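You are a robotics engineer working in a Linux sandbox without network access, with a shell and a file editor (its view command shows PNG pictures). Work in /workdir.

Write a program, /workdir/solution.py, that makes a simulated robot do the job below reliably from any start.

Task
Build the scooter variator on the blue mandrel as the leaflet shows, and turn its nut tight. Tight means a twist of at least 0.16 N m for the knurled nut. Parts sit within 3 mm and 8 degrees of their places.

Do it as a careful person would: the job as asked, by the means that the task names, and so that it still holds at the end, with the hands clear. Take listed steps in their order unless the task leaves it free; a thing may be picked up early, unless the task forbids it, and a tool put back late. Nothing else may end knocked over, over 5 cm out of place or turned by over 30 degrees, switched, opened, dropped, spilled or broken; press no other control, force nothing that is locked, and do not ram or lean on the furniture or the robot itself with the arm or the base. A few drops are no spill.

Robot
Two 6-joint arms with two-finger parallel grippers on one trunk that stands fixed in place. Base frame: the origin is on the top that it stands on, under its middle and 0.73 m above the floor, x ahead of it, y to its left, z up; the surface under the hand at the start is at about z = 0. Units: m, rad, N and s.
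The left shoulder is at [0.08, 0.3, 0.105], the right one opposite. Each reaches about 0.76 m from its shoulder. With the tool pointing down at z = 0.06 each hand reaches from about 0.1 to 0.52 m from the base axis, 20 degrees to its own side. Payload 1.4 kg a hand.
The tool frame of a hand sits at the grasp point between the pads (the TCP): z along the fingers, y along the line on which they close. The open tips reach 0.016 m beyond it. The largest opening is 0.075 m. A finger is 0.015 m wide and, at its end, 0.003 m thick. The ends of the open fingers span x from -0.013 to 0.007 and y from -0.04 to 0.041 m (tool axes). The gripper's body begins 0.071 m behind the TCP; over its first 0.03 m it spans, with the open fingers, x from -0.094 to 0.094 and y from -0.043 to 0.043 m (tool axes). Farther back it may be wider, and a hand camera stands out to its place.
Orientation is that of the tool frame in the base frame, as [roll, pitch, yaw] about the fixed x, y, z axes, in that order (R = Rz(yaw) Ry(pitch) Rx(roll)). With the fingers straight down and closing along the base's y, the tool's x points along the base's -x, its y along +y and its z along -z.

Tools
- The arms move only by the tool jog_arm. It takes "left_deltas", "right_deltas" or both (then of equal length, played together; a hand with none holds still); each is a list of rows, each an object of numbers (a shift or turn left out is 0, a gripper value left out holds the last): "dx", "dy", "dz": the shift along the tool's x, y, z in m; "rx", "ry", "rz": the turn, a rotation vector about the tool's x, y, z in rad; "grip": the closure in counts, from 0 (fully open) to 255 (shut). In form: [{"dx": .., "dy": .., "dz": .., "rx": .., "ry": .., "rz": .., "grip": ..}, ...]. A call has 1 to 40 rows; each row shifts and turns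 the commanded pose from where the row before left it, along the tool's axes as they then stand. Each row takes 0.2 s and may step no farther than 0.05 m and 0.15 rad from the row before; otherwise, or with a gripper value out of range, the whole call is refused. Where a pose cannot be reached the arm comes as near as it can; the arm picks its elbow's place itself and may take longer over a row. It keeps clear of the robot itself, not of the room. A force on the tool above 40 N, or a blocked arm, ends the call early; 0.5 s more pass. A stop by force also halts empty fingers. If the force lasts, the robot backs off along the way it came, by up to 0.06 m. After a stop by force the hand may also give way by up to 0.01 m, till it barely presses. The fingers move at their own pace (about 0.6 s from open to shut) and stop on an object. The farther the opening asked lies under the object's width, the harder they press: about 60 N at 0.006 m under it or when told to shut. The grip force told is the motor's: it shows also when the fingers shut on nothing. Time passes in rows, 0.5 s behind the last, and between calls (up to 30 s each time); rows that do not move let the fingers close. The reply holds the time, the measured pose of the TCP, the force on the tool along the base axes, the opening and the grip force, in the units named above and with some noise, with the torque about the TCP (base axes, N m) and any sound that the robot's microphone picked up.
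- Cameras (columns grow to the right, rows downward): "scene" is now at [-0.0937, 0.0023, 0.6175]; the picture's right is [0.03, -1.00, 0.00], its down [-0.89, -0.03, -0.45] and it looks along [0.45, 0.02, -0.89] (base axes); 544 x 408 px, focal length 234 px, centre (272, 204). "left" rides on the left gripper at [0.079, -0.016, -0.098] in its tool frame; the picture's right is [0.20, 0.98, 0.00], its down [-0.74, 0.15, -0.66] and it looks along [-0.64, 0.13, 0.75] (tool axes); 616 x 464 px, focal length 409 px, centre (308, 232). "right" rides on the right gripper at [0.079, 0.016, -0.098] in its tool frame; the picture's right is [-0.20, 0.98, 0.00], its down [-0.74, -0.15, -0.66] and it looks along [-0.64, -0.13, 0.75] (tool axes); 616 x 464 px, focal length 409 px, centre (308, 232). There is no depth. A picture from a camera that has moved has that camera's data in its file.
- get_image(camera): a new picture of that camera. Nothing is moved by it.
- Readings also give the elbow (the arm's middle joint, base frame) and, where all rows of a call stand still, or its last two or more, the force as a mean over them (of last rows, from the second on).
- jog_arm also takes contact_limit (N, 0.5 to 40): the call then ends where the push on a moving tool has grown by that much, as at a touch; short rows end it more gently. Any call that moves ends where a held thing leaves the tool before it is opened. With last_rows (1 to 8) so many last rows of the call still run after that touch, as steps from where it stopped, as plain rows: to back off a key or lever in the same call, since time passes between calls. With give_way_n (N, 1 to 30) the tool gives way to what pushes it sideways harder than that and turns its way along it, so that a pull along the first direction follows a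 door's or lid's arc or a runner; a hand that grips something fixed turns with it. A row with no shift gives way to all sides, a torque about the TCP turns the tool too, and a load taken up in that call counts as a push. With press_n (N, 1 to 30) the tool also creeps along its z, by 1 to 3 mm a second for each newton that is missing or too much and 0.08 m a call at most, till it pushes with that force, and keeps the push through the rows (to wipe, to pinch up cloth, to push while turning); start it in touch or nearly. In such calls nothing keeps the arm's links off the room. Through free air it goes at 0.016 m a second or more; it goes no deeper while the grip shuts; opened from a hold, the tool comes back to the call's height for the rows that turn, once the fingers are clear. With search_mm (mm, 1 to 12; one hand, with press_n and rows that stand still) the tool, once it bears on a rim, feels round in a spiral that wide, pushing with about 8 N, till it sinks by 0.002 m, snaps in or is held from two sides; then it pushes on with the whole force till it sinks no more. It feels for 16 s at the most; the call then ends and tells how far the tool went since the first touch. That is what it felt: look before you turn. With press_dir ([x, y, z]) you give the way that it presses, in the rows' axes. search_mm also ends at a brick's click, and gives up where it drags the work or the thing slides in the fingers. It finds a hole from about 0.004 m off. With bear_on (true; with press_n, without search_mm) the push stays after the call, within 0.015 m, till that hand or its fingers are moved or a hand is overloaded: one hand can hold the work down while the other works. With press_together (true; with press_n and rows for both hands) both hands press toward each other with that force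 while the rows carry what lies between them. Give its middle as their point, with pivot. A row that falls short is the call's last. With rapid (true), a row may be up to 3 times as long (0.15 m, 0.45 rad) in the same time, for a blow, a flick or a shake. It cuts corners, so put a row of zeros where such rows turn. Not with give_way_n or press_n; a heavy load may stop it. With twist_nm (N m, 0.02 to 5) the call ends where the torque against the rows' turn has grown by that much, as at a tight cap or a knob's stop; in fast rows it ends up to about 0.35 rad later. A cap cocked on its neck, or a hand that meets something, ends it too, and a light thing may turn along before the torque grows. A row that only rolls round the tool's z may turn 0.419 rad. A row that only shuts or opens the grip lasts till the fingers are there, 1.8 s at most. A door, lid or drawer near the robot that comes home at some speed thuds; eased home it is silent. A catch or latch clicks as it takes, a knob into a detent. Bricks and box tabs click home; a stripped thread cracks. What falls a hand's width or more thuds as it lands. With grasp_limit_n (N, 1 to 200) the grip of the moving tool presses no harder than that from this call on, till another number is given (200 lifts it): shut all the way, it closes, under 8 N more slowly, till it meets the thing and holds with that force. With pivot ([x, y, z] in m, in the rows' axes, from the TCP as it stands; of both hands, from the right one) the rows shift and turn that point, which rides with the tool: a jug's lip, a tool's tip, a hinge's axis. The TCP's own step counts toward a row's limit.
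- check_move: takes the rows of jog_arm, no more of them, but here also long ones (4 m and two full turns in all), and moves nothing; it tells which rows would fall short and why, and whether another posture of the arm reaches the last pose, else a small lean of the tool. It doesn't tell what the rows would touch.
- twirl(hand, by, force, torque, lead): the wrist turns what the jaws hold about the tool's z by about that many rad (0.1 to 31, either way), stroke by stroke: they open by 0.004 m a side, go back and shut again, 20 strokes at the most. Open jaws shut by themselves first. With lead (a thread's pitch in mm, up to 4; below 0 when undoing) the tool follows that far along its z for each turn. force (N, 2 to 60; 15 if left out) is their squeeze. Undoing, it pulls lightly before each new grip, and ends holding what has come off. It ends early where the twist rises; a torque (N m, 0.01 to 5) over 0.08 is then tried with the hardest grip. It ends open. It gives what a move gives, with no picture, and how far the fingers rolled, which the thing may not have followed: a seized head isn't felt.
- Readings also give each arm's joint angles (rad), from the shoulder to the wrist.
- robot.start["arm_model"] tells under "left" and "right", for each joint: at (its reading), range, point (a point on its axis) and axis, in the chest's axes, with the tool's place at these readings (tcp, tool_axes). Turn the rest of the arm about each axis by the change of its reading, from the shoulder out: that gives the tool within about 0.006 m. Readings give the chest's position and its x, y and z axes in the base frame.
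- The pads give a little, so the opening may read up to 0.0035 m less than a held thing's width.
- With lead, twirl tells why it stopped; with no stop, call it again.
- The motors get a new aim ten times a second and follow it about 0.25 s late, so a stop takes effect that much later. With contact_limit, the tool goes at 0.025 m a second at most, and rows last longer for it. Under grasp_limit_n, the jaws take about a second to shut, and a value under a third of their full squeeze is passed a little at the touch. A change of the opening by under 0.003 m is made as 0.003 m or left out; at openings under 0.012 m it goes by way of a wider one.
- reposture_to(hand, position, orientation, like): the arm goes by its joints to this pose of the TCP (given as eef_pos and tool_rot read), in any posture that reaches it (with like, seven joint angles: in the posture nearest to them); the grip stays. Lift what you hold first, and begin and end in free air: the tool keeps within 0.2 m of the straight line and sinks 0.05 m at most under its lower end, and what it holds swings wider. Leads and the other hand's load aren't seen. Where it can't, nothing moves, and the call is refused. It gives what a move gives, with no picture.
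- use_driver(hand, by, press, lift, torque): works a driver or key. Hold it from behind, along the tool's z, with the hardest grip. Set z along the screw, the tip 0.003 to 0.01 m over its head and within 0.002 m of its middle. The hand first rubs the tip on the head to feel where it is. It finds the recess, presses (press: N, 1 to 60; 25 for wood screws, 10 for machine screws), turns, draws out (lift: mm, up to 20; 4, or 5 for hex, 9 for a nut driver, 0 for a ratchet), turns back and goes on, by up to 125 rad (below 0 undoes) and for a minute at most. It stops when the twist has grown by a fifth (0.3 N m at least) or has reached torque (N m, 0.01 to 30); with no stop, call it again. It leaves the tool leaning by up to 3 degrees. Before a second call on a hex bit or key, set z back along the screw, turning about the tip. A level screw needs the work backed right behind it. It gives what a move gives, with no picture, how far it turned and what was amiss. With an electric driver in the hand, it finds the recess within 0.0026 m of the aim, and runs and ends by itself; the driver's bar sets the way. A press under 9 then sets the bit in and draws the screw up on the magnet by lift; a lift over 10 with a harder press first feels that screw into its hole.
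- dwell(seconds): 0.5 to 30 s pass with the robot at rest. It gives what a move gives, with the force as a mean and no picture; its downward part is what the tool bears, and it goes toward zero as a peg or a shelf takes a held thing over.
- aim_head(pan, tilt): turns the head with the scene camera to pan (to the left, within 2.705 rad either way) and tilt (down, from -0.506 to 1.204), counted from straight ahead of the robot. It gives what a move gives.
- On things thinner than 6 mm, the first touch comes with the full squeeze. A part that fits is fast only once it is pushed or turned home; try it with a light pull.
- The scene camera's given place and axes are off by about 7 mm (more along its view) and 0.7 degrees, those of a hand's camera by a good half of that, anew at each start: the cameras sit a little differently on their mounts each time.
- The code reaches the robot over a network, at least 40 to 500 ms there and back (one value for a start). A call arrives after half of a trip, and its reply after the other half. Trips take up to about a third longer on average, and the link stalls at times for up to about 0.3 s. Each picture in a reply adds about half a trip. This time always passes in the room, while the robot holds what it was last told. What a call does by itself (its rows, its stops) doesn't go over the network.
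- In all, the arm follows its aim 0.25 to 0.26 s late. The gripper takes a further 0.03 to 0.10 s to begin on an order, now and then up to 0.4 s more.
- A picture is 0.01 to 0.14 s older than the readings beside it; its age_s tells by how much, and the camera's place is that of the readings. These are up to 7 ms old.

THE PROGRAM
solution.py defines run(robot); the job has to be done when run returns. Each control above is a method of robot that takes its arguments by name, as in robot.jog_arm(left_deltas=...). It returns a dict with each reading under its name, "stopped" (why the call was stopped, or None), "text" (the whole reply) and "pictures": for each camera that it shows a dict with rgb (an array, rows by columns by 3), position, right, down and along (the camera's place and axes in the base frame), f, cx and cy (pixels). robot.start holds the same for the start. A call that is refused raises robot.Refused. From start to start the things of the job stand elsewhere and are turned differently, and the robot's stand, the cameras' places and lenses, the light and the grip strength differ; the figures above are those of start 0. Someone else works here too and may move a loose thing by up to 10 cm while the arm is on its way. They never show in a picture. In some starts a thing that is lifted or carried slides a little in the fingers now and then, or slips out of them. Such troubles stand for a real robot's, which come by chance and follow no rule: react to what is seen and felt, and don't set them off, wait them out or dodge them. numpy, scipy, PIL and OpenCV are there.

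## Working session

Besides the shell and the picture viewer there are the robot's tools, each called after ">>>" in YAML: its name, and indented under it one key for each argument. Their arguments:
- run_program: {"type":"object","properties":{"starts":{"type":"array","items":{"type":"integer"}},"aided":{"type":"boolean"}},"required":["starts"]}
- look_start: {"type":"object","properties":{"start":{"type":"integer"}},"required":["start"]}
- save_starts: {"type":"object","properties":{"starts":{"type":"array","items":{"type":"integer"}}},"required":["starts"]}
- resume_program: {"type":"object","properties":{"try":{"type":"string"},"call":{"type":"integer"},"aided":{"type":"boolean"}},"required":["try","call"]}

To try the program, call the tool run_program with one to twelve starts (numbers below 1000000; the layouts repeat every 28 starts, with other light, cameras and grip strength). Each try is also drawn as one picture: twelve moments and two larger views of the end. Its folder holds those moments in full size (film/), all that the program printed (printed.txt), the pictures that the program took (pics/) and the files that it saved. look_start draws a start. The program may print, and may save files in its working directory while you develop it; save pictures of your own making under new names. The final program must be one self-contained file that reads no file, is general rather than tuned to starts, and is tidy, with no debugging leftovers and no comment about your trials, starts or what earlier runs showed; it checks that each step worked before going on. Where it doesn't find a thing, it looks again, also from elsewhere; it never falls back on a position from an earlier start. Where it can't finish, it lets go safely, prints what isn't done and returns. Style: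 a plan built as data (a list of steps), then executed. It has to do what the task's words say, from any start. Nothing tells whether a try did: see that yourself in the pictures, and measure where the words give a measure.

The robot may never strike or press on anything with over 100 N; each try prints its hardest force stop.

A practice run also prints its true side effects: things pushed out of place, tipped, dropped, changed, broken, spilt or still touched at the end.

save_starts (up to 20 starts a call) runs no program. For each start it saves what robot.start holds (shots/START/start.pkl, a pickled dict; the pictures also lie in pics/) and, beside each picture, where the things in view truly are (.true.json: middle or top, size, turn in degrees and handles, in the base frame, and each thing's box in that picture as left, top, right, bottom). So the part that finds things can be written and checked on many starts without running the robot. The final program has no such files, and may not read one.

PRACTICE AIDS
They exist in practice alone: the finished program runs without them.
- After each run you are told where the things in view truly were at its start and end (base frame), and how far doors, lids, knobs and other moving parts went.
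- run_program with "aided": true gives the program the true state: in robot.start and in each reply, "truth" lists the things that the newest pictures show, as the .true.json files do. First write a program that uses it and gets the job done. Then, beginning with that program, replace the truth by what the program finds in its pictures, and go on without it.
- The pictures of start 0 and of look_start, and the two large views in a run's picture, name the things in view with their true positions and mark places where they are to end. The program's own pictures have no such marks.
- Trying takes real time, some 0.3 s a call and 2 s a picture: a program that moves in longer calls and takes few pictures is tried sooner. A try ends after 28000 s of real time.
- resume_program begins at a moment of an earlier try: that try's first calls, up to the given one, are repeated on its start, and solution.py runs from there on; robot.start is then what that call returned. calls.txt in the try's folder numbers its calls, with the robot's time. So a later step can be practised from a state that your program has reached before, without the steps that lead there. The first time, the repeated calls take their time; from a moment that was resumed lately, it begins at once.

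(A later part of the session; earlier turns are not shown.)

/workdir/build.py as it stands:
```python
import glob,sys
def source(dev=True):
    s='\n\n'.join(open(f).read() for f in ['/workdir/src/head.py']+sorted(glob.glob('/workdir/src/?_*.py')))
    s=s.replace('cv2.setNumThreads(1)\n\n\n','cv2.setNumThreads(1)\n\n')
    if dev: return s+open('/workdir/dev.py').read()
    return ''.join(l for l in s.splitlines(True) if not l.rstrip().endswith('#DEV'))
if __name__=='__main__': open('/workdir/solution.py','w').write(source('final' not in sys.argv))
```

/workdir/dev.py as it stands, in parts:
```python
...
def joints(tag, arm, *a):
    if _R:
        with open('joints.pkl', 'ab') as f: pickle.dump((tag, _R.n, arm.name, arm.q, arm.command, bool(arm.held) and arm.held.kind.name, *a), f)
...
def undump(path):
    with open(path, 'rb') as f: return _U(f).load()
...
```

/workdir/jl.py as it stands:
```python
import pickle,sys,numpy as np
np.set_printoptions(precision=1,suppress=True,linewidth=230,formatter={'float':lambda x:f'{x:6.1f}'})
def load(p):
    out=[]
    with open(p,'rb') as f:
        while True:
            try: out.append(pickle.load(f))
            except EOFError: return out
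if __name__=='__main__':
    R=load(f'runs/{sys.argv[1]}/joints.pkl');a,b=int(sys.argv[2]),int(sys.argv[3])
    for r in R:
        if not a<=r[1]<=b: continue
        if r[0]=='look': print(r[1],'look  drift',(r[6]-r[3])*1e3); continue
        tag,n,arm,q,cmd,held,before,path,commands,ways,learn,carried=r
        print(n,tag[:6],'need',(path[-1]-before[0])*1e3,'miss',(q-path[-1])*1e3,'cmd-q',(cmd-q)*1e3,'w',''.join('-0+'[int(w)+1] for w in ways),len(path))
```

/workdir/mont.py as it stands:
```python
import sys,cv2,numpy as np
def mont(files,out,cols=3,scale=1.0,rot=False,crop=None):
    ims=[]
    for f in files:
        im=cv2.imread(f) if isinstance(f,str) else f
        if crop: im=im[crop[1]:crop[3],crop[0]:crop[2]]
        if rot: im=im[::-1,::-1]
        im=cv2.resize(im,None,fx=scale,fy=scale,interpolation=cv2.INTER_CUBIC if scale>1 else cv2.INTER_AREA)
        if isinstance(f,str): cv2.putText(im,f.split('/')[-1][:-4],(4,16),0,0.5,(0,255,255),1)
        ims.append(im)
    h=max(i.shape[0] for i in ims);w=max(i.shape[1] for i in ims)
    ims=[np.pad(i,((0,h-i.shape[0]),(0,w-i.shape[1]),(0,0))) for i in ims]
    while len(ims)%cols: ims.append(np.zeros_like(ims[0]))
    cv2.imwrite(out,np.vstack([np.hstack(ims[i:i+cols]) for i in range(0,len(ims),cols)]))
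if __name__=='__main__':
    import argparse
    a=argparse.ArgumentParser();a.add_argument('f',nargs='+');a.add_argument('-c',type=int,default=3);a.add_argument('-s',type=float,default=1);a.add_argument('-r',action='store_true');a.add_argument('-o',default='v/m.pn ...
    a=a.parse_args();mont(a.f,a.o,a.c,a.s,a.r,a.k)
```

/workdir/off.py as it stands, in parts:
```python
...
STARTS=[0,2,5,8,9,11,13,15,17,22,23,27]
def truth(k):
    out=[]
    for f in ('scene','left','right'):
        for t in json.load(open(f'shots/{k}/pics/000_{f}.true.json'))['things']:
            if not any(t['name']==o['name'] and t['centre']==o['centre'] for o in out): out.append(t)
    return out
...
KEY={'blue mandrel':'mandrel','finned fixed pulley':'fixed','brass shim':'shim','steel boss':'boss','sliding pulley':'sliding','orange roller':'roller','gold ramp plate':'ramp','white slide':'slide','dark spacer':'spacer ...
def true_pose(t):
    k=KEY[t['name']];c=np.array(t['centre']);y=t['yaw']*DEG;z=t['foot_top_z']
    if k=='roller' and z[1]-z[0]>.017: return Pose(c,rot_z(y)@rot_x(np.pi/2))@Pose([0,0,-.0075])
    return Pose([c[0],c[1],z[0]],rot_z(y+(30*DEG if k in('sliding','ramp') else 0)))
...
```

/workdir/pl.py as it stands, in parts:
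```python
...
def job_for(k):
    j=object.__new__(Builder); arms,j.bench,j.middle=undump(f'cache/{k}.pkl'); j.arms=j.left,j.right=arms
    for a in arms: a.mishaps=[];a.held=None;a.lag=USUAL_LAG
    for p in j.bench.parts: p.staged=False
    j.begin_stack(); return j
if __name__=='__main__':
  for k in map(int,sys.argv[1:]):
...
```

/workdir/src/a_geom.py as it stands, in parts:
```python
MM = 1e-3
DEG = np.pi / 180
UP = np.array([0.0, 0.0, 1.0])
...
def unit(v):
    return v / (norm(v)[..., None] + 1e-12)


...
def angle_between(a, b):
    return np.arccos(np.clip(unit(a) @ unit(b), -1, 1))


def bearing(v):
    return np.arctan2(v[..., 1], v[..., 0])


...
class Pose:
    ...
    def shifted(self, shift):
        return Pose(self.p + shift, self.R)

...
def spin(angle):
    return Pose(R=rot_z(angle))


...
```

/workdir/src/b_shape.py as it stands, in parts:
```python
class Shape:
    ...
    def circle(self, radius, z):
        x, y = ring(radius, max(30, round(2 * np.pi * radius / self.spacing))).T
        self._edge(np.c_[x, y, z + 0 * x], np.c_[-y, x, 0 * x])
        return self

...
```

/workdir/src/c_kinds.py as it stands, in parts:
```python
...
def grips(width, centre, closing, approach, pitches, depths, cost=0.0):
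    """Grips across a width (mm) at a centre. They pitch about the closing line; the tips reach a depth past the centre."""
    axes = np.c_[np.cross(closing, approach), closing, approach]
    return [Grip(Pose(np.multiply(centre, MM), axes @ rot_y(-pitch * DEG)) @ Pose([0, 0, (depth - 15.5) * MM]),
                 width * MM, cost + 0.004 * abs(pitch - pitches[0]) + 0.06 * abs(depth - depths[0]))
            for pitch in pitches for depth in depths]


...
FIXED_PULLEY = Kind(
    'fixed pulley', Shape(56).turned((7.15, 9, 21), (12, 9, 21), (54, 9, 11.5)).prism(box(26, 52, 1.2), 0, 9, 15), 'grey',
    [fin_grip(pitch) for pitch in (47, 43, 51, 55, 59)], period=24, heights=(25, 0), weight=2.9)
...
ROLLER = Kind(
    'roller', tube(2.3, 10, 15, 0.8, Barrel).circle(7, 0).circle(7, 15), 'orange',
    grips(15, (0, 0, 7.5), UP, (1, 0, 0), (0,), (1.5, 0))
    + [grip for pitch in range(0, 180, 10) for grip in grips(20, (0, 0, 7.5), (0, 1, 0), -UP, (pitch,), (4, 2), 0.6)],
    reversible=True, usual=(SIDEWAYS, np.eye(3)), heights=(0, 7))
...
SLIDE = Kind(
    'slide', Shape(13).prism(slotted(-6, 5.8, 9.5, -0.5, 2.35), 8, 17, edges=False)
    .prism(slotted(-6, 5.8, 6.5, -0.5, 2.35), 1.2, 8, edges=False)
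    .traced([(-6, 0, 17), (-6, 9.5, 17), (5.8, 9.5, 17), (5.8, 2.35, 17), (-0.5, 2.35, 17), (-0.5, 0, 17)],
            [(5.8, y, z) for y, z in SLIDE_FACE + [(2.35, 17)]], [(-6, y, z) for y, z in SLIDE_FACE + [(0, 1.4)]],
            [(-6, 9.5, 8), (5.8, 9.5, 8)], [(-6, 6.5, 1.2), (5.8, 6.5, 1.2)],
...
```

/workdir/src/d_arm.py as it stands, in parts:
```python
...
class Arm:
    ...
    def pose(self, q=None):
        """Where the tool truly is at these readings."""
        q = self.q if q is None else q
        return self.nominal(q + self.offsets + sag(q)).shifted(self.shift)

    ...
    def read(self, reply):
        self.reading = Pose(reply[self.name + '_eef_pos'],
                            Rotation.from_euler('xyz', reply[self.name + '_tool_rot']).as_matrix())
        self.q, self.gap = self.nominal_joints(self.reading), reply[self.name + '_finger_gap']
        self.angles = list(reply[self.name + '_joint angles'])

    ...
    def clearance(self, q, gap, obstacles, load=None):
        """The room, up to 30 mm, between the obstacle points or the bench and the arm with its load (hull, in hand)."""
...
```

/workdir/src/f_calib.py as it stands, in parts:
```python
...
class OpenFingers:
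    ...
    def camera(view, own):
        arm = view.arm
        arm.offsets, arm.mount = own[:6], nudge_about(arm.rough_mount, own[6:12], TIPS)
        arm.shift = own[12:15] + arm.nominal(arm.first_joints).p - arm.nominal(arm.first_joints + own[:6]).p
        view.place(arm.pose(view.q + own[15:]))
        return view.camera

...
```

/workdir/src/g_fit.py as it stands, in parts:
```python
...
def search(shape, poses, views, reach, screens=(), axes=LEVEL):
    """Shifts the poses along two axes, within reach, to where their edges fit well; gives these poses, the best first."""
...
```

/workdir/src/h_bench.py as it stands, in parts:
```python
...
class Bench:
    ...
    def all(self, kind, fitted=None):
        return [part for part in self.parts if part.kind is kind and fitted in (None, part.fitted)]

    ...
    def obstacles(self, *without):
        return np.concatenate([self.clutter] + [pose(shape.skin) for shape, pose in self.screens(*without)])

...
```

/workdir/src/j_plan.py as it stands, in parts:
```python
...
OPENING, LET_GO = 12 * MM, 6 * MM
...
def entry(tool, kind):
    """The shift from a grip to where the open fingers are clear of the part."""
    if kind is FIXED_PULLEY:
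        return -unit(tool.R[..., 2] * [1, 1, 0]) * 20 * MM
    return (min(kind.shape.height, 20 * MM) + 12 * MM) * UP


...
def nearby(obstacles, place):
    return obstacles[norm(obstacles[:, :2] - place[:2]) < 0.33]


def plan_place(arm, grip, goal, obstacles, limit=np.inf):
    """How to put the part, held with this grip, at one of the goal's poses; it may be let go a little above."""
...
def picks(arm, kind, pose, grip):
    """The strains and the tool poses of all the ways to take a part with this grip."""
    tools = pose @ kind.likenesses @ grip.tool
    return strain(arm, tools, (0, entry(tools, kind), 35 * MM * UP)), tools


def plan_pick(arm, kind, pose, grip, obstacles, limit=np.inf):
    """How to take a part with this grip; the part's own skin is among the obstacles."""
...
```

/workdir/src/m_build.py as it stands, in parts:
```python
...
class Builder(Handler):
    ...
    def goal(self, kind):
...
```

View /workdir/v/m.png

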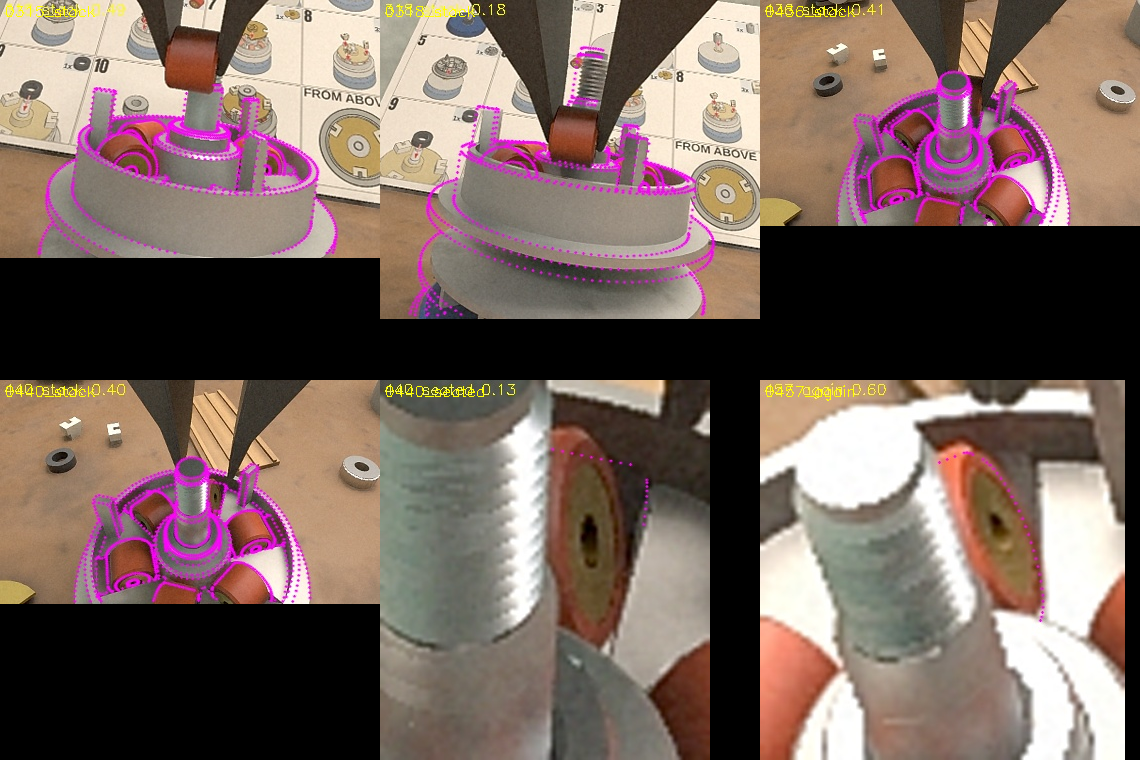

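```bash
cd /workdir && cat > u16.py <<'E'
exec(open('off.py').read())
import re
for run in sys.argv[1:]:
  for d in sorted(glob.glob(f'runs/{run}_start*')):
    L=open(d+'/notes.txt').read().split('\n')
    for f in sorted(glob.glob(d+'/ov/*_seated.pkl')):
        view,part,found,before=undump(f); n=int(os.path.basename(f)[:4])
        if part.kind not in (ROLLER,SLIDE): continue
        st=undump(f.replace('seated','stack')); base=st[2]
        out=unit((before(part.kind.shape.middle)-base.p)*[1,1,0]); ray=unit(view.camera.p-before(part.kind.shape.middle))
        i=[k for k,l in enumerate(L) if l.startswith(f'[{n} ') and 'seated' in l][0]
        p=max(k for k in range(i) if ' plan ' in L[k] or '=====' in L[k])
        sinks=[re.search(r'sink (\d+) \[([^\]]*)',l).groups() for l in L[p:i] if ' sink ' in l]
        aims=sum(' aim ' in l for l in L[p:i])
        print(d[5:],n,part.kind.name,'outer' if out@ray>0 else 'INNER','tilt',round(angle_between(ray,UP)/DEG),'aims',aims,[(a,b.split()[2]) for a,b in sinks],' '.join(L[i].split()[4:6]),np.round((found(part.kind.shape.middle)-before(part.kind.shape.middle))[2]*1e3,1),round(angle_between(found.R[:,2],before.R[:,2])/DEG))
E
timeout 300 python u16.py 017
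```

```text
017_start13 209 roller INNER tilt 40 aims 3 [('0', '1.1')] 0.51 40 -1.2 3
017_start13 232 roller INNER tilt 38 aims 2 [('5', '1.7')] 0.42 15 -1.3 1
017_start13 263 roller outer tilt 48 aims 3 [('5', '1.6')] 0.6 51 0.5 2
017_start13 299 roller INNER tilt 39 aims 4 [('2', '0.8')] 0.51 42 0.9 2
017_start13 373 roller outer tilt 64 aims 3 [('8', '0.2')] 0.5 92 0.2 4
017_start13 440 roller INNER tilt 39 aims 4 [('8', '0.2')] 0.13 19 1.0 1
017_start17 261 roller INNER tilt 38 aims 3 [('5', '0.7')] 0.55 28 -0.7 0
017_start17 346 roller INNER tilt 39 aims 3 [('2', '-0.1')] 0.32 12 -1.4 1
017_start17 383 roller outer tilt 49 aims 4 [('0', '-0.')] 0.53 50 0.4 2
017_start17 425 roller INNER tilt 38 aims 4 [('2', '0.4')] 0.49 26 -0.8 1
017_start17 493 roller outer tilt 46 aims 3 [('5', '0.6')] 0.56 53 0.3 1
017_start17 550 roller INNER tilt 39 aims 3 [('3', '-0.1')] 0.41 21 -0.1 0
017_start17 621 slide INNER tilt 38 aims 3 [('10', '0.7'), ('0', '1.5')] 0.62 151 0.8 2
017_start17 654 slide outer tilt 66 aims 3 [('10', '0.1'), ('2', '0.9')] 0.63 219 -0.3 0
017_start17 735 slide outer tilt 30 aims 4 [('10', '0.3'), ('0', '-0.8')] 0.58 210 -0.6 0
017_start2 215 roller INNER tilt 38 aims 5 [('5', '1.')] 0.52 23 -1.1 0
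017_start2 242 roller INNER tilt 45 aims 3 [('8', '1.7')] 0.51 29 0.2 1
017_start2 265 roller INNER tilt 31 aims 2 [('0', '0.1')] 0.48 35 -0.2 0
017_start2 349 roller outer tilt 45 aims 2 [('8', '1.7')] 0.55 45 -0.2 0
017_start2 376 roller outer tilt 47 aims 2 [('5', '0.2')] 0.51 50 0.4 1
017_start2 421 roller outer tilt 46 aims 5 [('3', '1.')] 0.57 52 0.6 1
017_start2 479 slide INNER tilt 30 aims 2 [('10', '1.2'), ('0', '0.2')] 0.58 159 0.1 2
017_start2 503 slide outer tilt 40 aims 2 [('10', '1.6'), ('0', '0.7')] 0.66 209 0.3 2
017_start2 549 slide INNER tilt 38 aims 3 [('10', '0.6'), ('0', '1.8')] 0.53 151 0.9 2
017_start22 223 roller outer tilt 47 aims 3 [('3', '0.5')] 0.56 49 -0.4 1
017_start22 249 roller outer tilt 48 aims 3 [('5', '0.3')] 0.59 48 -0.1 2
017_start22 275 roller INNER tilt 39 aims 3 [('0', '2.2')] 0.6 40 1.4 3
017_start22 423 roller INNER tilt 39 aims 4 [('2', '1.9')] 0.4 14 -1.1 0
017_start5 199 roller outer tilt 49 aims 2 [('2', '2.1')] 0.58 48 0.7 2
017_start5 224 roller INNER tilt 42 aims 3 [('0', '-0.1')] 0.67 55 0.5 2
017_start5 252 roller outer tilt 49 aims 3 [('3', '0.3')] 0.59 60 -0.7 4
017_start5 288 roller INNER tilt 40 aims 3 [('5', '1.4')] 0.49 23 1.3 1
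017_start5 315 roller INNER tilt 38 aims 3 [('5', '1.6')] 0.42 19 -0.4 1
017_start5 385 roller INNER tilt 42 aims 4 [('0', '-1.3')] 0.44 23 -0.2 2
017_start5 453 slide INNER tilt 48 aims 3 [('10', '1.6'), ('0', '4.5')] 0.52 120 0.1 1
017_start5 513 slide outer tilt 51 aims 3 [('10', '1.1'), ('0', '0.1')] 0.71 214 0.2 3
017_start5 564 slide INNER tilt 31 aims 3 [('10', '0.7'), ('0', '0.5')] 0.66 153 0.9 2
```

```bash
cd /workdir && for k in 2 17 5; do echo == $k; grep -v "truth\|  yaw\|review" runs/017_start$k/notes.txt | grep -B9 -A4 TROUBLE | cut -c1-150; done
```

```text
== 2
[291 455] hold roller 0.6 37 [-0.3  0.1  0.5  0.4 -0.   0. ]
[291 455] stack  0.52 860 [ 1.1  1.   1.1  0.1  0.7 -1.8]
[291 455] aim [-0.   3.  -0.7] 1.6
[297 463] hold roller 0.6 37 [-0.2  0.1  0.3  0.3 -0.  -0.1]
[297 463] stack  0.54 836 [ 0.8  0.6  1.   0.2  0.7 -1.2]
[297 463] aim [-1.   0.1 -0.1] 1.2
[300 466] hold roller 0.63 36 [-0.1  0.   0.2  0.3 -0.  -0.1]
[300 466] stack  0.53 840 [0.5 0.3 0.9 0.2 0.7 0.6]
[300 466] aim [ 0.3 -0.2 -0.1] 1.0
[300 466] TROUBLE the roller is held askew
[307 477] hold roller 0.68 38 [ 0.1  0.  -0.1 -0.3 -0.   0.3]
[309 480] put down [ 0.1 -0.7  2.6 -0.2  1.1 -0.3]
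[312 483] part roller 0.64 89 [-1.5  0.1  3.2  0.  -0.   0.7]
[326 502] stack  0.59 1612 [-0.7 -2.4  1.1 -0.6  0.6 -0.2]
== 17
[277 472] hold roller 0.63 38 [-0.9  0.1  1.5  0.4  0.   0.6]
[277 472] stack  0.53 753 [-0.1  0.  -1.  -0.8  0.9  0.1]
[277 472] aim [ -2.    1.3 -27.7] 0.5
[286 486] stack  0.51 933 [-0.3 -1.9 -0.9 -0.6  0.8 -0.1]
[286 486] aim [ 0.9 -1.5 -1.6] 0.3
[294 498] stack  0.5 900 [ 0.  -0.7 -0.9 -0.6  0.8  0.1]
[294 498] aim [-1.6  0.5 -0.7] 0.2
[297 503] stack  0.5 910 [ 0.3  0.1 -1.1 -0.7  0.8  0.1]
[297 503] aim [-0.2  0.4 -0.6] 0.3
[297 503] TROUBLE the roller is held askew
[303 515] hold roller 0.65 37 [-0.3  0.2  0.6  0.5  0.  -0.1]
[305 519] put down [ 0.1  0.  -0.7  0.7  7.5 -0.8]
[308 522] part roller 0.61 90 [-3.5  2.6 -1.2  0.3  0.   1.2]
[322 542] stack  0.58 1468 [-2.  -0.6 -0.6 -0.6  1.1 -1.3]
--
[648 1099] hold slide 0.69 155 [ 0.   0.  -0.  -0.  -0.2  0. ]
[648 1099] stack  0.5 1054 [ 0.7  0.8 -0.6 -0.4  0.8 -0.1]
[648 1099] aim [-0.4  0.2 -0.6] 0.5
[649 1102] sink 10 [ 0.5  0.4  0.1  6.5 -0.4 -1.6] [-1.5, -1.5, 5.3]
[651 1105] sink 2 [ 0.9 -0.   0.9 -1.  -3.3  1.8] [0.6, 1.1, 5.0]
[654 1108] stack  0.49 1075 [ 1.1  2.1  0.6 -0.5  0.8 -0.1]
[654 1108] seated slide 0.63 219 [-0.1 -0.4 -0.3 -0.2 -0.   0.2]
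[655 1111] ===== 17 put on slide 3 of 3
[655 1111] stage slide right 0 0.01 0.0 [ 300.8 -210.3    1.5] [132.4  87.8  24.7]
[661 1123] TROUBLE the right arm stopped: stopped in row 12 (right hand): the force on the tool passed its limit at 46 N (the readings are from after 
[682 1157] stage slide right 8 0.11 0.0 [ 300.8 -210.3    1.5] [131.1  84.2  22.5]
[688 1166] part slide 0.61 191 [-0.1  0.5 -0.2 -0.2 -0.4 -1.1]
[689 1169] at grip [ 1.2 -0.2 -0.5  1.3 -2.6 -4.1]
[689 1169] at grip [ 1.2 -0.2 -0.5  1.3 -2.6 -4.1]
== 5
[633 893] stack  0.52 1251 [ 0.9  0.5  0.3 -0.1  0.7  0.3]
[633 893] aim [-0.1  3.  -4.3] 1.9
[636 897] hold nut 0.6 283 [ 0.1  0.  -0.1 -0.  -0.   0. ]
[636 897] stack  0.51 1248 [ 0.1  0.2  0.1 -0.3  0.7 -0. ]
[636 897] aim [-0.1 -1.  -0.5] 0.1
[638 899] hold nut 0.61 282 [-0.   0.   0.   0.2 -0.  -0. ]
[638 899] stack  0.52 1253 [ 0.3  0.2  0.2 -0.1  0.7 -0.1]
[638 899] aim [ 0.  -0.  -0.5] 0.1
[639 902] sink 10 [ 0.8 -0.5  0.7  0.5  1.5  2. ] [9.6, -5.3, 3.7]
[642 908] TROUBLE the left arm cannot reach
[660 933] stack  0.46 1968 [-0.3  0.3 -0.4 -0.3  0.4  0.5]
[660 933] stack  0.55 1934 [ 0.2  0.6 -0.1 -0.2  0.4 -0.2]
[660 933] stack  0.51 2051 [-0.6  0.5  0.2 -0.4  0.4 -0.3]
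[660 933] plan nut 0 0.04 0.0 [ 0.6  0.1  1.6  1.1  1.5 -0.1] [0.6 0.2 1.6 1.2 1.7 0.5]
[666 944] part nut 0.0 0 [ -16.   -16.  -124.9    0.7   -0.5   -0. ]
[666 944] TROUBLE the nut is not in its place
[681 964] stack  0.42 1458 [-1.   0.2 -0.4  0.2  1.2  0.3]
[681 964] stack  0.51 1615 [ 0.6 -0.6 -0.  -0.1  1.1 -0. ]
[681 964] stack  0.45 1581 [-2.2 -2.1 -0.5 -0.9  1.1 -0.5]
[681 964] again nut 0.6 952 [-1.7  0.1  0.2  0.7  0.8 85.8]
```

```bash
cd /workdir && sed -n '655,668p' runs/017_start17/calls.txt; grep "^66[0-3] " runs/017_start17/texts.txt | cut -c1-300; cat > u17.py <<'E'
exec(open('off.py').read())
from jl import load
job=undump('runs/017_start17/job17_call655.pkl')
for r in load('runs/017_start17/joints.pkl'):
    if 650<=r[1]<=690 and r[0]!='look':
        a=job.left if r[2]=='left' else job.right
        print(r[0],r[1],r[2],np.round(r[3],2).tolist(),np.round(a.pose(r[3]).p,3).tolist(),'from',np.round(r[6][0],2).tolist(),np.round(a.pose(r[6][0]).p,3).tolist(),len(r[7]))
E
timeout 100 python u17.py; ls runs/017_start17/pics | sed -n '1,3p;150,175p' | tr '\n' ' '; ls runs/017_start17/film
```

```text
655 1111.3 s jog_arm
656 1112.2 s check_move
657 1117.0 s jog_arm
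658 1118.0 s reposture_to
659 1119.2 s jog_arm
660 1119.5 s check_move
661 1122.6 s jog_arm
662 1124.4 s dwell
663 1126.1 s dwell
664 1126.4 s check_move
665 1129.2 s jog_arm
666 1130.2 s reposture_to
667 1131.4 s jog_arm
668 1131.7 s check_move
660 1119.2 check_move  || every row is in reach 
661 1122.6 jog_arm  || stops so far: 1, the hardest at 46 N | stopped in row 12 (right hand): the force on the tool passed its limit at 46 N (the readings are from after the stop); the commanded pose is now the measured one 
662 1124.4 dwell  || stops so far: 1, the hardest at 46 N 
663 1126.1 dwell  || stops so far: 1, the hardest at 46 N 
go_straight 650 left [0.9, 0.01, 1.87, 1.07, 2.24, 1.33] [0.31, 0.107, 0.121] from [0.89, 0.01, 1.88, 1.05, 2.24, 1.3] [0.314, 0.109, 0.119] 3
go_straight 651 left [0.9, 0.01, 1.91, 1.03, 2.24, 1.33] [0.31, 0.107, 0.112] from [0.9, 0.01, 1.87, 1.07, 2.24, 1.33] [0.31, 0.107, 0.121] 3
go_straight 653 left [0.9, 0.01, 1.83, 1.11, 2.24, 1.32] [0.311, 0.108, 0.132] from [0.91, 0.01, 1.91, 1.02, 2.24, 1.33] [0.309, 0.106, 0.111] 3
go_straight 655 left [0.9, 0.01, 1.77, 1.17, 2.24, 1.32] [0.311, 0.108, 0.147] from [0.9, 0.01, 1.83, 1.11, 2.24, 1.32] [0.311, 0.108, 0.132] 2
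cross 657 left [-0.91, -0.29, 1.44, 1.25, 1.52, -0.05] [0.235, 0.506, 0.299] from [0.9, 0.01, 1.77, 1.17, 2.24, 1.32] [0.311, 0.108, 0.147] 18
cross 665 right [-0.88, -0.25, 1.44, 1.32, 1.51, -0.0] [0.231, -0.508, 0.297] from [-0.02, -0.25, 2.03, 0.85, 2.21, -0.03] [0.324, -0.404, 0.174] 7
cross 669 right [-0.74, -0.14, 1.93, 1.39, 1.08, 1.35] [0.294, -0.369, 0.172] from [-0.86, -0.26, 1.44, 1.32, 1.53, 0.0] [0.232, -0.503, 0.301] 14
cross 673 right [-0.76, 0.06, 1.74, 1.59, 1.08, 1.41] [0.301, -0.381, 0.176] from [-0.74, -0.14, 1.93, 1.39, 1.08, 1.35] [0.294, -0.369, 0.172] 4
cross 677 right [-0.06, -0.12, 1.85, 1.47, 1.91, -1.45] [0.273, -0.411, 0.18] from [-0.76, 0.06, 1.74, 1.59, 1.08, 1.41] [0.301, -0.381, 0.176] 31
cross 681 right [-0.84, -0.26, 1.45, 1.3, 1.56, -0.02] [0.234, -0.506, 0.3] from [-0.06, -0.12, 1.85, 1.47, 1.91, -1.45] [0.273, -0.411, 0.18] 20
cross 685 right [0.41, -0.46, 2.59, 0.37, 1.72, 0.17] [0.292, -0.211, 0.053] from [-0.84, -0.26, 1.45, 1.3, 1.56, -0.02] [0.234, -0.507, 0.301] 15
settle 687 right [0.41, -0.46, 2.59, 0.37, 1.72, 0.17] [0.293, -0.211, 0.054] from [0.42, -0.46, 2.6, 0.37, 1.72, 0.17] [0.292, -0.211, 0.053] 3
go_straight 689 right [0.43, -0.4, 2.69, 0.22, 1.74, 0.2] [0.291, -0.211, 0.024] from [0.41, -0.46, 2.59, 0.37, 1.72, 0.17] [0.293, -0.211, 0.054] 4
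000_left.json 000_left.png 000_right.json 465_left.png 468_left.json 468_left.png 470_left.json 470_left.png 474_left.json 474_left.png 489_right.json 489_right.png 492_right.json 492_right.png 496_right.json 496_right.png 499_right.json 499_right.png 503_right.json 503_right.png 507_right.json 507_right.png 512_right.json 512_right.png 522_left.json 522_left.png 525_left.json 525_left.png 529_left.json 00_0s.png
01_51s.png
02_113s.png
03_179s.png
04_284s.png
05_443s.png
06_618s.png
07_801s.png
08_987s.png
09_1217s.png
10_1496s.png
11_1776s.png
```

View /workdir/runs/017_start17/film.png

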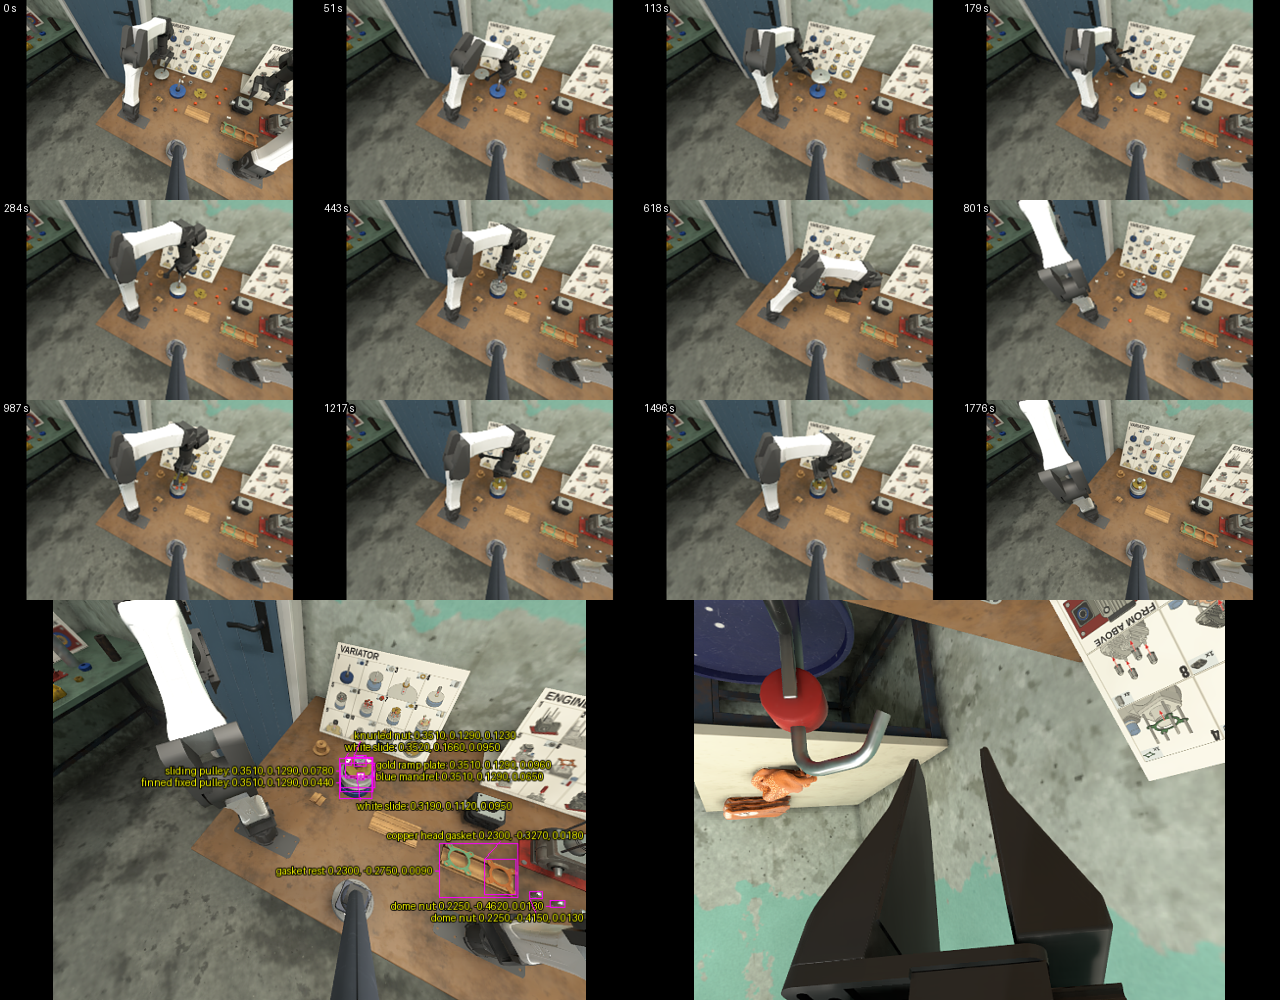

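```bash
cd /workdir && cat > u18.py <<'E'
exec(open('off.py').read())
ims=[]
for k in (17,22,5,27):
    arms,b,middle=undump(f'cache/{k}.pkl'); im=np.zeros((400,560,3),np.uint8); print(k,middle)
    px=lambda p:(int((0.75-p[1])*400),int((0.8-p[0])*400))
    for g in b.ground: cv2.circle(im,px(g),1,(60,40,0),-1)
    for p in b.obstacles()[np.argsort(b.obstacles()[:,2])]: cv2.circle(im,px(p),1,tuple(int(x) for x in cv2.applyColorMap(np.uint8([[min(255,p[2]/0.25*255)]]),cv2.COLORMAP_JET)[0,0]),-1)
    for y in np.arange(-.6,.7,.1): cv2.putText(im,f'{y:.1f}',(px((0,y))[0]-10,395),0,.3,(255,255,255))
    for x in np.arange(0,.8,.1): cv2.putText(im,f'{x:.1f}',(0,px((x,0))[1]),0,.3,(255,255,255))
    if k==17: cv2.circle(im,px((.324,-.404)),5,(255,255,255),1)
    ims.append(im)
cv2.imwrite('v/map.png',np.vstack([np.hstack(ims[:2]),np.hstack(ims[2:])]))
for k in STARTS:
    print(k,[(t['name'],t['centre'],t.get('foot_top_z')) for t in truth(k) if t['name'] not in KEY and t.get('foot_top_z',[0,0])[1]>0.06],[t['centre'][1] for t in truth(k) if 'mandrel' in t['name']])
E
timeout 100 python u18.py | cut -c1-300; ls runs/017_start17/pics | grep -i "^6[67].*right.png"
```

```text
(no output)
```

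View /workdir/v/map.png

```text
The path /workdir/v/map.png does not exist. Please provide a valid path.
```

```bash
cd /workdir && time timeout 300 python u18.py 2>&1 | cut -c1-300; echo rc $?; ls runs/017_start17/pics | grep  "right.png" | tr '\n' ' '
```

```text
rc 0
000_right.png 014_right.png 489_right.png 492_right.png 496_right.png 499_right.png 503_right.png 507_right.png 512_right.png 559_right.png 561_right.png 565_right.png 570_right.png 575_right.png 728_right.png 732_right.png 736_right.png 746_right.png 750_right.png 754_right.png 759_right.png 
real	5m0.014s
user	4m59.557s
sys	0m0.073s
```

```bash
cd /workdir && cat > u18.py <<'E'
exec(open('off.py').read())
ims=[]
lut=cv2.applyColorMap(np.arange(256,dtype=np.uint8)[None],cv2.COLORMAP_JET)[0]
def draw(b):
    im=np.zeros((400,560,3),np.uint8)
    px=lambda p:(np.clip(((0.75-p[...,1])*400).astype(int),0,557),np.clip(((0.8-p[...,0])*400).astype(int),0,397))
    o=b.obstacles(); o=o[np.argsort(o[:,2])]
    for pts,col in ((b.ground,(60,40,0)),(o,lut[np.clip(o[:,2]/.25*255,0,255).astype(int)])):
        x,y=px(pts)
        for i in range(3):
            for j in range(3): im[y+i,x+j]=col
    for y in np.arange(-.6,.7,.1): cv2.putText(im,f'{y:.1f}',(int((0.75-y)*400)-10,395),0,.3,(255,255,255))
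    for x in np.arange(0,.8,.1): cv2.putText(im,f'{x:.1f}',(0,int((0.8-x)*400)),0,.3,(255,255,255))
    return im
if __name__=='__main__':
  for k in (17,22,5,27):
    arms,b,middle=undump(f'cache/{k}.pkl'); print(k,middle); im=draw(b)
    if k==17: cv2.circle(im,(int((.75+.404)*400),int((.8-.324)*400)),5,(255,255,255),1)
    ims.append(im)
  cv2.imwrite('v/map.png',np.vstack([np.hstack(ims[:2]),np.hstack(ims[2:])]))
  for k in STARTS:
    print(k,[(t['name'],t['centre'],t.get('foot_top_z')) for t in truth(k) if t['name'] not in KEY and t.get('foot_top_z',[0,0])[1]>0.06],[t['centre'][1] for t in truth(k) if 'mandrel' in t['name']])
E
timeout 60 python u18.py 2>&1 | cut -c1-300
```

```text
17 0.12
22 0.02400000000000002
5 0.09199999999999997
27 -0.0040000000000000036
0 [] [0.045]
2 [] [0.345]
5 [] [0.095]
8 [] [0.092]
9 [('black finned cylinder', [0.4, -0.251, 0.034], [0.0, 0.068])] [0.136]
11 [] [0.447]
13 [] [0.133]
15 [] [0.138]
17 [] [0.129]
22 [] [0.022]
23 [('black finned cylinder', [0.4, -0.351, 0.034], [0.0, 0.068])] [0.041]
27 [('black finned cylinder', [0.4, -0.351, 0.034], [0.0, 0.068])] [-0.003]
```

View /workdir/v/map.png

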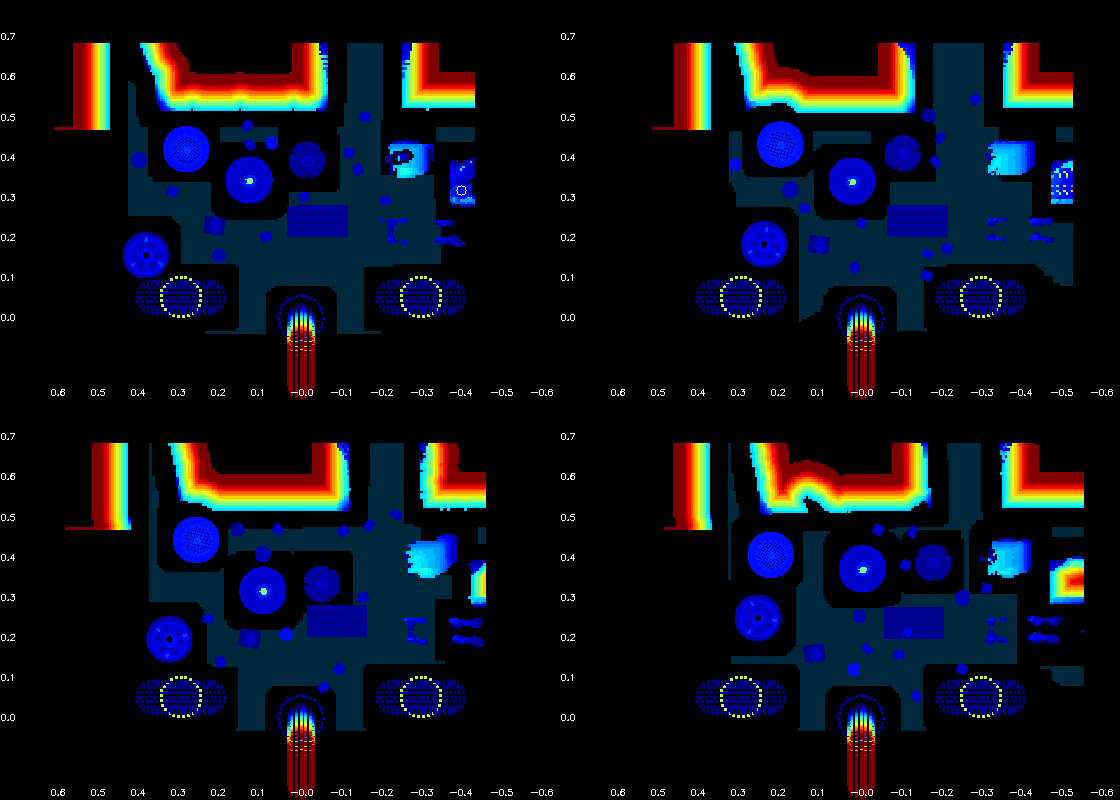

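```bash
cd /workdir && ls runs/017_start0/*.pkl; cat > u19.py <<'E'
exec(open('off.py').read())
j=undump('runs/017_start0/job2_call44.pkl')
p,=j.bench.all(FIXED_PULLEY); print(p.pose.p*1e3,p.pose.yaw/DEG)
base=p.pose
for dy in (-12,-9.2,-6,-3,0,3,6,9):
    pose=base@spin(dy*DEG); o=j.bench.obstacles(p); goal=j.goal(FIXED_PULLEY)
    around=nearby(np.r_[o,pose(FIXED_PULLEY.shape.skin)],pose.p)
    out=[]
    for g in FIXED_PULLEY.grips:
        a=plan_pick(j.left,FIXED_PULLEY,pose,g,around); b=plan_place(j.left,g,goal,o)
        out.append(f'{a.cost:.1f}/{b.cost:.1f}')
    print(dy,out)
pose=base@spin(-9.2*DEG); around=nearby(np.r_[o,pose(FIXED_PULLEY.shape.skin)],pose.p)
for g in FIXED_PULLEY.grips:
    c,tools=picks(j.left,FIXED_PULLEY,pose,g)
    for k in np.flatnonzero(np.isfinite(c)):
        q=j.left.joints(tools[k]); q2=j.left.joints(tools[k].shifted(entry(tools[k],FIXED_PULLEY)))
        print(FIXED_PULLEY.grips.index(g),k,round(c[k],2),q,[(round(j.left.clearance(qq,g.width+w,oo)*1e3,1)) for qq,w,oo in ((q,OPENING,around),(q,5*MM,around),(q2,OPENING,around),(q,OPENING,nearby(o,pose.p)),(q2,OPENING,nearby(o,pose.p)))])
E
timeout 100 python u19.py 2>&1 | cut -c1-200
```

```text
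runs/017_start0/job1_call16.pkl
runs/017_start0/job2_call44.pkl
runs/017_start0/joints.pkl
[401.7 120.1  24.7] 12.186290034862083
-12 ['inf/0.3', 'inf/0.5', 'inf/0.3', 'inf/0.2', 'inf/0.1']
-9.2 ['inf/0.3', 'inf/0.5', 'inf/0.3', 'inf/0.2', 'inf/0.1']
-6 ['0.4/0.3', 'inf/0.5', '0.4/0.3', '0.3/0.2', '0.3/0.1']
-3 ['0.4/0.3', '0.4/0.5', '0.4/0.3', '0.4/0.2', '0.4/0.1']
0 ['0.4/0.3', '0.4/0.5', '0.4/0.3', '0.5/0.2', '0.5/0.1']
3 ['inf/0.3', 'inf/0.5', 'inf/0.3', 'inf/0.2', '0.7/0.1']
6 ['inf/0.3', 'inf/0.5', 'inf/0.3', 'inf/0.2', 'inf/0.1']
9 ['inf/0.3', 'inf/0.5', 'inf/0.3', 'inf/0.2', 'inf/0.1']
0 3 0.12 [-0.   0.6  1.7  1.   0.9  1.2] [np.float64(-4.2), np.float64(-2.1), np.float64(-0.2), np.float64(-4.2), np.float64(-0.2)]
0 4 0.14 [-0.1  0.3  2.2  0.5  0.9  1.7] [np.float64(-18.3), np.float64(-18.3), np.float64(-19.9), np.float64(-18.3), np.float64(-19.9)]
0 8 0.29 [ 1.1  0.2  2.4  0.3  2.3 -1.9] [np.float64(-19.4), np.float64(-19.4), np.float64(-16.5), np.float64(-19.4), np.float64(-16.5)]
0 9 0.13 [ 1.1  0.5  1.8  0.9  2.3 -1.3] [np.float64(-24.7), np.float64(-24.7), np.float64(-20.9), np.float64(-24.7), np.float64(-20.9)]
0 10 0.47 [ 1.   0.9  1.2  1.4  2.2 -0.9] [np.float64(-10.7), np.float64(-10.7), np.float64(-3.7), np.float64(-10.7), np.float64(-3.7)]
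1 3 0.12 [-0.   0.7  1.7  1.1  0.8  1.1] [np.float64(-6.2), np.float64(-3.9), np.float64(-1.6), np.float64(-6.2), np.float64(-1.6)]
1 4 0.15 [-0.1  0.3  2.2  0.5  0.8  1.7] [np.float64(-22.8), np.float64(-22.8), np.float64(-25.5), np.float64(-22.8), np.float64(-25.5)]
1 8 0.28 [ 1.1  0.2  2.4  0.3  2.4 -1.9] [np.float64(-21.1), np.float64(-21.1), np.float64(-19.6), np.float64(-21.1), np.float64(-19.6)]
1 9 0.13 [ 1.1  0.6  1.8  0.9  2.4 -1.3] [np.float64(-24.9), np.float64(-24.9), np.float64(-20.6), np.float64(-24.9), np.float64(-20.6)]
2 3 0.11 [-0.   0.6  1.7  1.   1.   1.2] [np.float64(-3.0), np.float64(-0.5), np.float64(0.7), np.float64(-3.0), np.float64(0.7)]
2 4 0.13 [-0.   0.3  2.2  0.5  0.9  1.7] [np.float64(-10.8), np.float64(-10.8), np.float64(-12.7), np.float64(-10.8), np.float64(-12.7)]
2 8 0.3 [ 1.   0.1  2.3  0.4  2.3 -1.9] [np.float64(-16.5), np.float64(-16.5), np.float64(-16.5), np.float64(-16.5), np.float64(-16.5)]
2 9 0.12 [ 1.1  0.5  1.9  0.9  2.3 -1.3] [np.float64(-24.3), np.float64(-24.3), np.float64(-21.7), np.float64(-24.3), np.float64(-21.7)]
2 10 0.39 [ 1.   0.8  1.3  1.3  2.2 -0.9] [np.float64(-5.3), np.float64(-5.3), np.float64(-2.1), np.float64(-5.3), np.float64(-2.1)]
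3 3 0.11 [0.  0.6 1.7 1.  1.  1.3] [np.float64(-2.5), np.float64(0.9), np.float64(1.7), np.float64(-2.5), np.float64(1.7)]
3 4 0.13 [-0.   0.2  2.2  0.6  1.   1.8] [np.float64(-2.9), np.float64(-2.9), np.float64(-5.7), np.float64(-2.9), np.float64(-5.7)]
3 8 0.32 [ 1.   0.1  2.3  0.4  2.2 -1.9] [np.float64(-16.5), np.float64(-16.5), np.float64(-16.5), np.float64(-16.5), np.float64(-16.5)]
3 9 0.13 [ 1.   0.5  1.9  0.9  2.2 -1.4] [np.float64(-25.1), np.float64(-25.1), np.float64(-22.4), np.float64(-25.1), np.float64(-22.4)]
3 10 0.32 [ 1.   0.8  1.3  1.3  2.1 -1. ] [np.float64(1.9), np.float64(1.6), np.float64(-0.7), np.float64(1.9), np.float64(-0.7)]
4 2 0.45 [0.1 0.8 1.2 1.4 1.2 0.9] [np.float64(-25.2), np.float64(-25.2), np.float64(-25.0), np.float64(-25.2), np.float64(-25.0)]
4 3 0.1 [0.  0.5 1.7 1.  1.1 1.3] [np.float64(-1.3), np.float64(1.3), np.float64(2.0), np.float64(-1.3), np.float64(2.0)]
4 4 0.12 [0.  0.2 2.2 0.6 1.1 1.8] [np.float64(2.6), np.float64(1.4), np.float64(1.2), np.float64(4.9), np.float64(1.2)]
4 8 0.34 [ 1.   0.1  2.3  0.5  2.1 -1.9] [np.float64(-16.5), np.float64(-16.5), np.float64(-16.5), np.float64(-16.5), np.float64(-16.5)]
4 9 0.18 [ 1.   0.4  1.8  0.9  2.1 -1.4] [np.float64(-25.1), np.float64(-25.1), np.float64(-22.4), np.float64(-25.1), np.float64(-22.4)]
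4 10 0.26 [ 1.   0.7  1.3  1.3  2.1 -1. ] [np.float64(2.7), np.float64(1.6), np.float64(0.8), np.float64(5.3), np.float64(0.8)]
```

```bash
cd /workdir && cat > u19.py <<'E'
exec(open('off.py').read())
j=undump('runs/017_start0/job2_call44.pkl')
p,=j.bench.all(FIXED_PULLEY)
pose=p.pose@spin(-9.2*DEG)
things=[('clutter',j.bench.clutter),('none',np.array([[0,0,5.]]))]+[(o.kind.name,o.pose(o.kind.shape.skin)) for o in j.bench.parts if o is not p]+[('self',pose(FIXED_PULLEY.shape.skin))]
for g in FIXED_PULLEY.grips[::2]:
    c,tools=picks(j.left,FIXED_PULLEY,pose,g)
    for k in np.flatnonzero(np.isfinite(c)):
        q=j.left.joints(tools[k]); q2=j.left.joints(tools[k].shifted(entry(tools[k],FIXED_PULLEY)))
        r=sorted((round(float(min(j.left.clearance(q,g.width+OPENING,o),j.left.clearance(q2,g.width+OPENING,o)-.002))*1e3,1),n) for n,o in things)
        print(FIXED_PULLEY.grips.index(g),k,round(c[k],2),round(bearing(tools[k].p-pose.p)/DEG),r[:3])
for k in (0,2,5,9,13,17,22,27):
    arms,b,_=undump(f'cache/{k}.pkl'); p,=b.all(FIXED_PULLEY); arm=arms[0]; arm.mishaps=[]; arm.held=None; o=b.obstacles(p); out=[]
    for dy in range(0,24,3):
        pose=p.pose@spin(dy*DEG); around=nearby(np.r_[o,pose(FIXED_PULLEY.shape.skin)],pose.p)
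        out.append(sum(plan_pick(arm,FIXED_PULLEY,pose,g,around).tool is not None for g in FIXED_PULLEY.grips))
    print(k,out)
E
timeout 200 python u19.py 2>&1 | cut -c1-200
```

```text
0 3 0.12 75 [(-4.2, 'clutter'), (2.3, 'self'), (9.9, 'boss')]
0 4 0.14 99 [(-21.9, 'boss'), (2.4, 'self'), (9.9, 'clutter')]
0 8 0.29 -165 [(-19.4, 'mandrel'), (0.3, 'shim'), (2.5, 'self')]
0 9 0.13 -141 [(-24.7, 'mandrel'), (-5.7, 'roller'), (2.5, 'self')]
0 10 0.47 -117 [(-10.7, 'mandrel'), (-5.7, 'roller'), (2.4, 'self')]
2 3 0.11 75 [(-3.0, 'clutter'), (2.4, 'self'), (13.9, 'boss')]
2 4 0.13 99 [(-14.7, 'boss'), (2.5, 'self'), (13.9, 'clutter')]
2 8 0.3 -165 [(-18.5, 'mandrel'), (2.6, 'self'), (4.2, 'shim')]
2 9 0.12 -141 [(-24.3, 'mandrel'), (2.2, 'roller'), (2.6, 'self')]
2 10 0.39 -117 [(-5.3, 'mandrel'), (2.3, 'roller'), (2.5, 'self')]
4 2 0.45 51 [(-27.0, 'clutter'), (2.5, 'self'), (14.7, 'boss')]
4 3 0.1 75 [(-1.3, 'clutter'), (2.6, 'self'), (14.7, 'boss')]
4 4 0.12 99 [(-0.8, 'boss'), (2.6, 'self'), (14.7, 'clutter')]
4 8 0.34 -165 [(-18.5, 'mandrel'), (2.8, 'self'), (14.7, 'boss')]
4 9 0.18 -141 [(-25.1, 'mandrel'), (2.7, 'self'), (14.7, 'boss')]
4 10 0.26 -117 [(-1.2, 'mandrel'), (2.7, 'self'), (12.3, 'slide')]
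0 [5, 1, 0, 0, 0, 0, 4, 5]
2 [5, 5, 5, 5, 5, 5, 5, 5]
5 [5, 5, 5, 5, 5, 5, 5, 5]
9 [5, 5, 5, 5, 5, 5, 5, 5]
13 [5, 5, 5, 5, 5, 5, 5, 5]
17 [5, 5, 5, 5, 5, 5, 5, 5]
22 [2, 0, 0, 3, 3, 2, 2, 2]
27 [5, 5, 5, 5, 5, 5, 5, 5]
```

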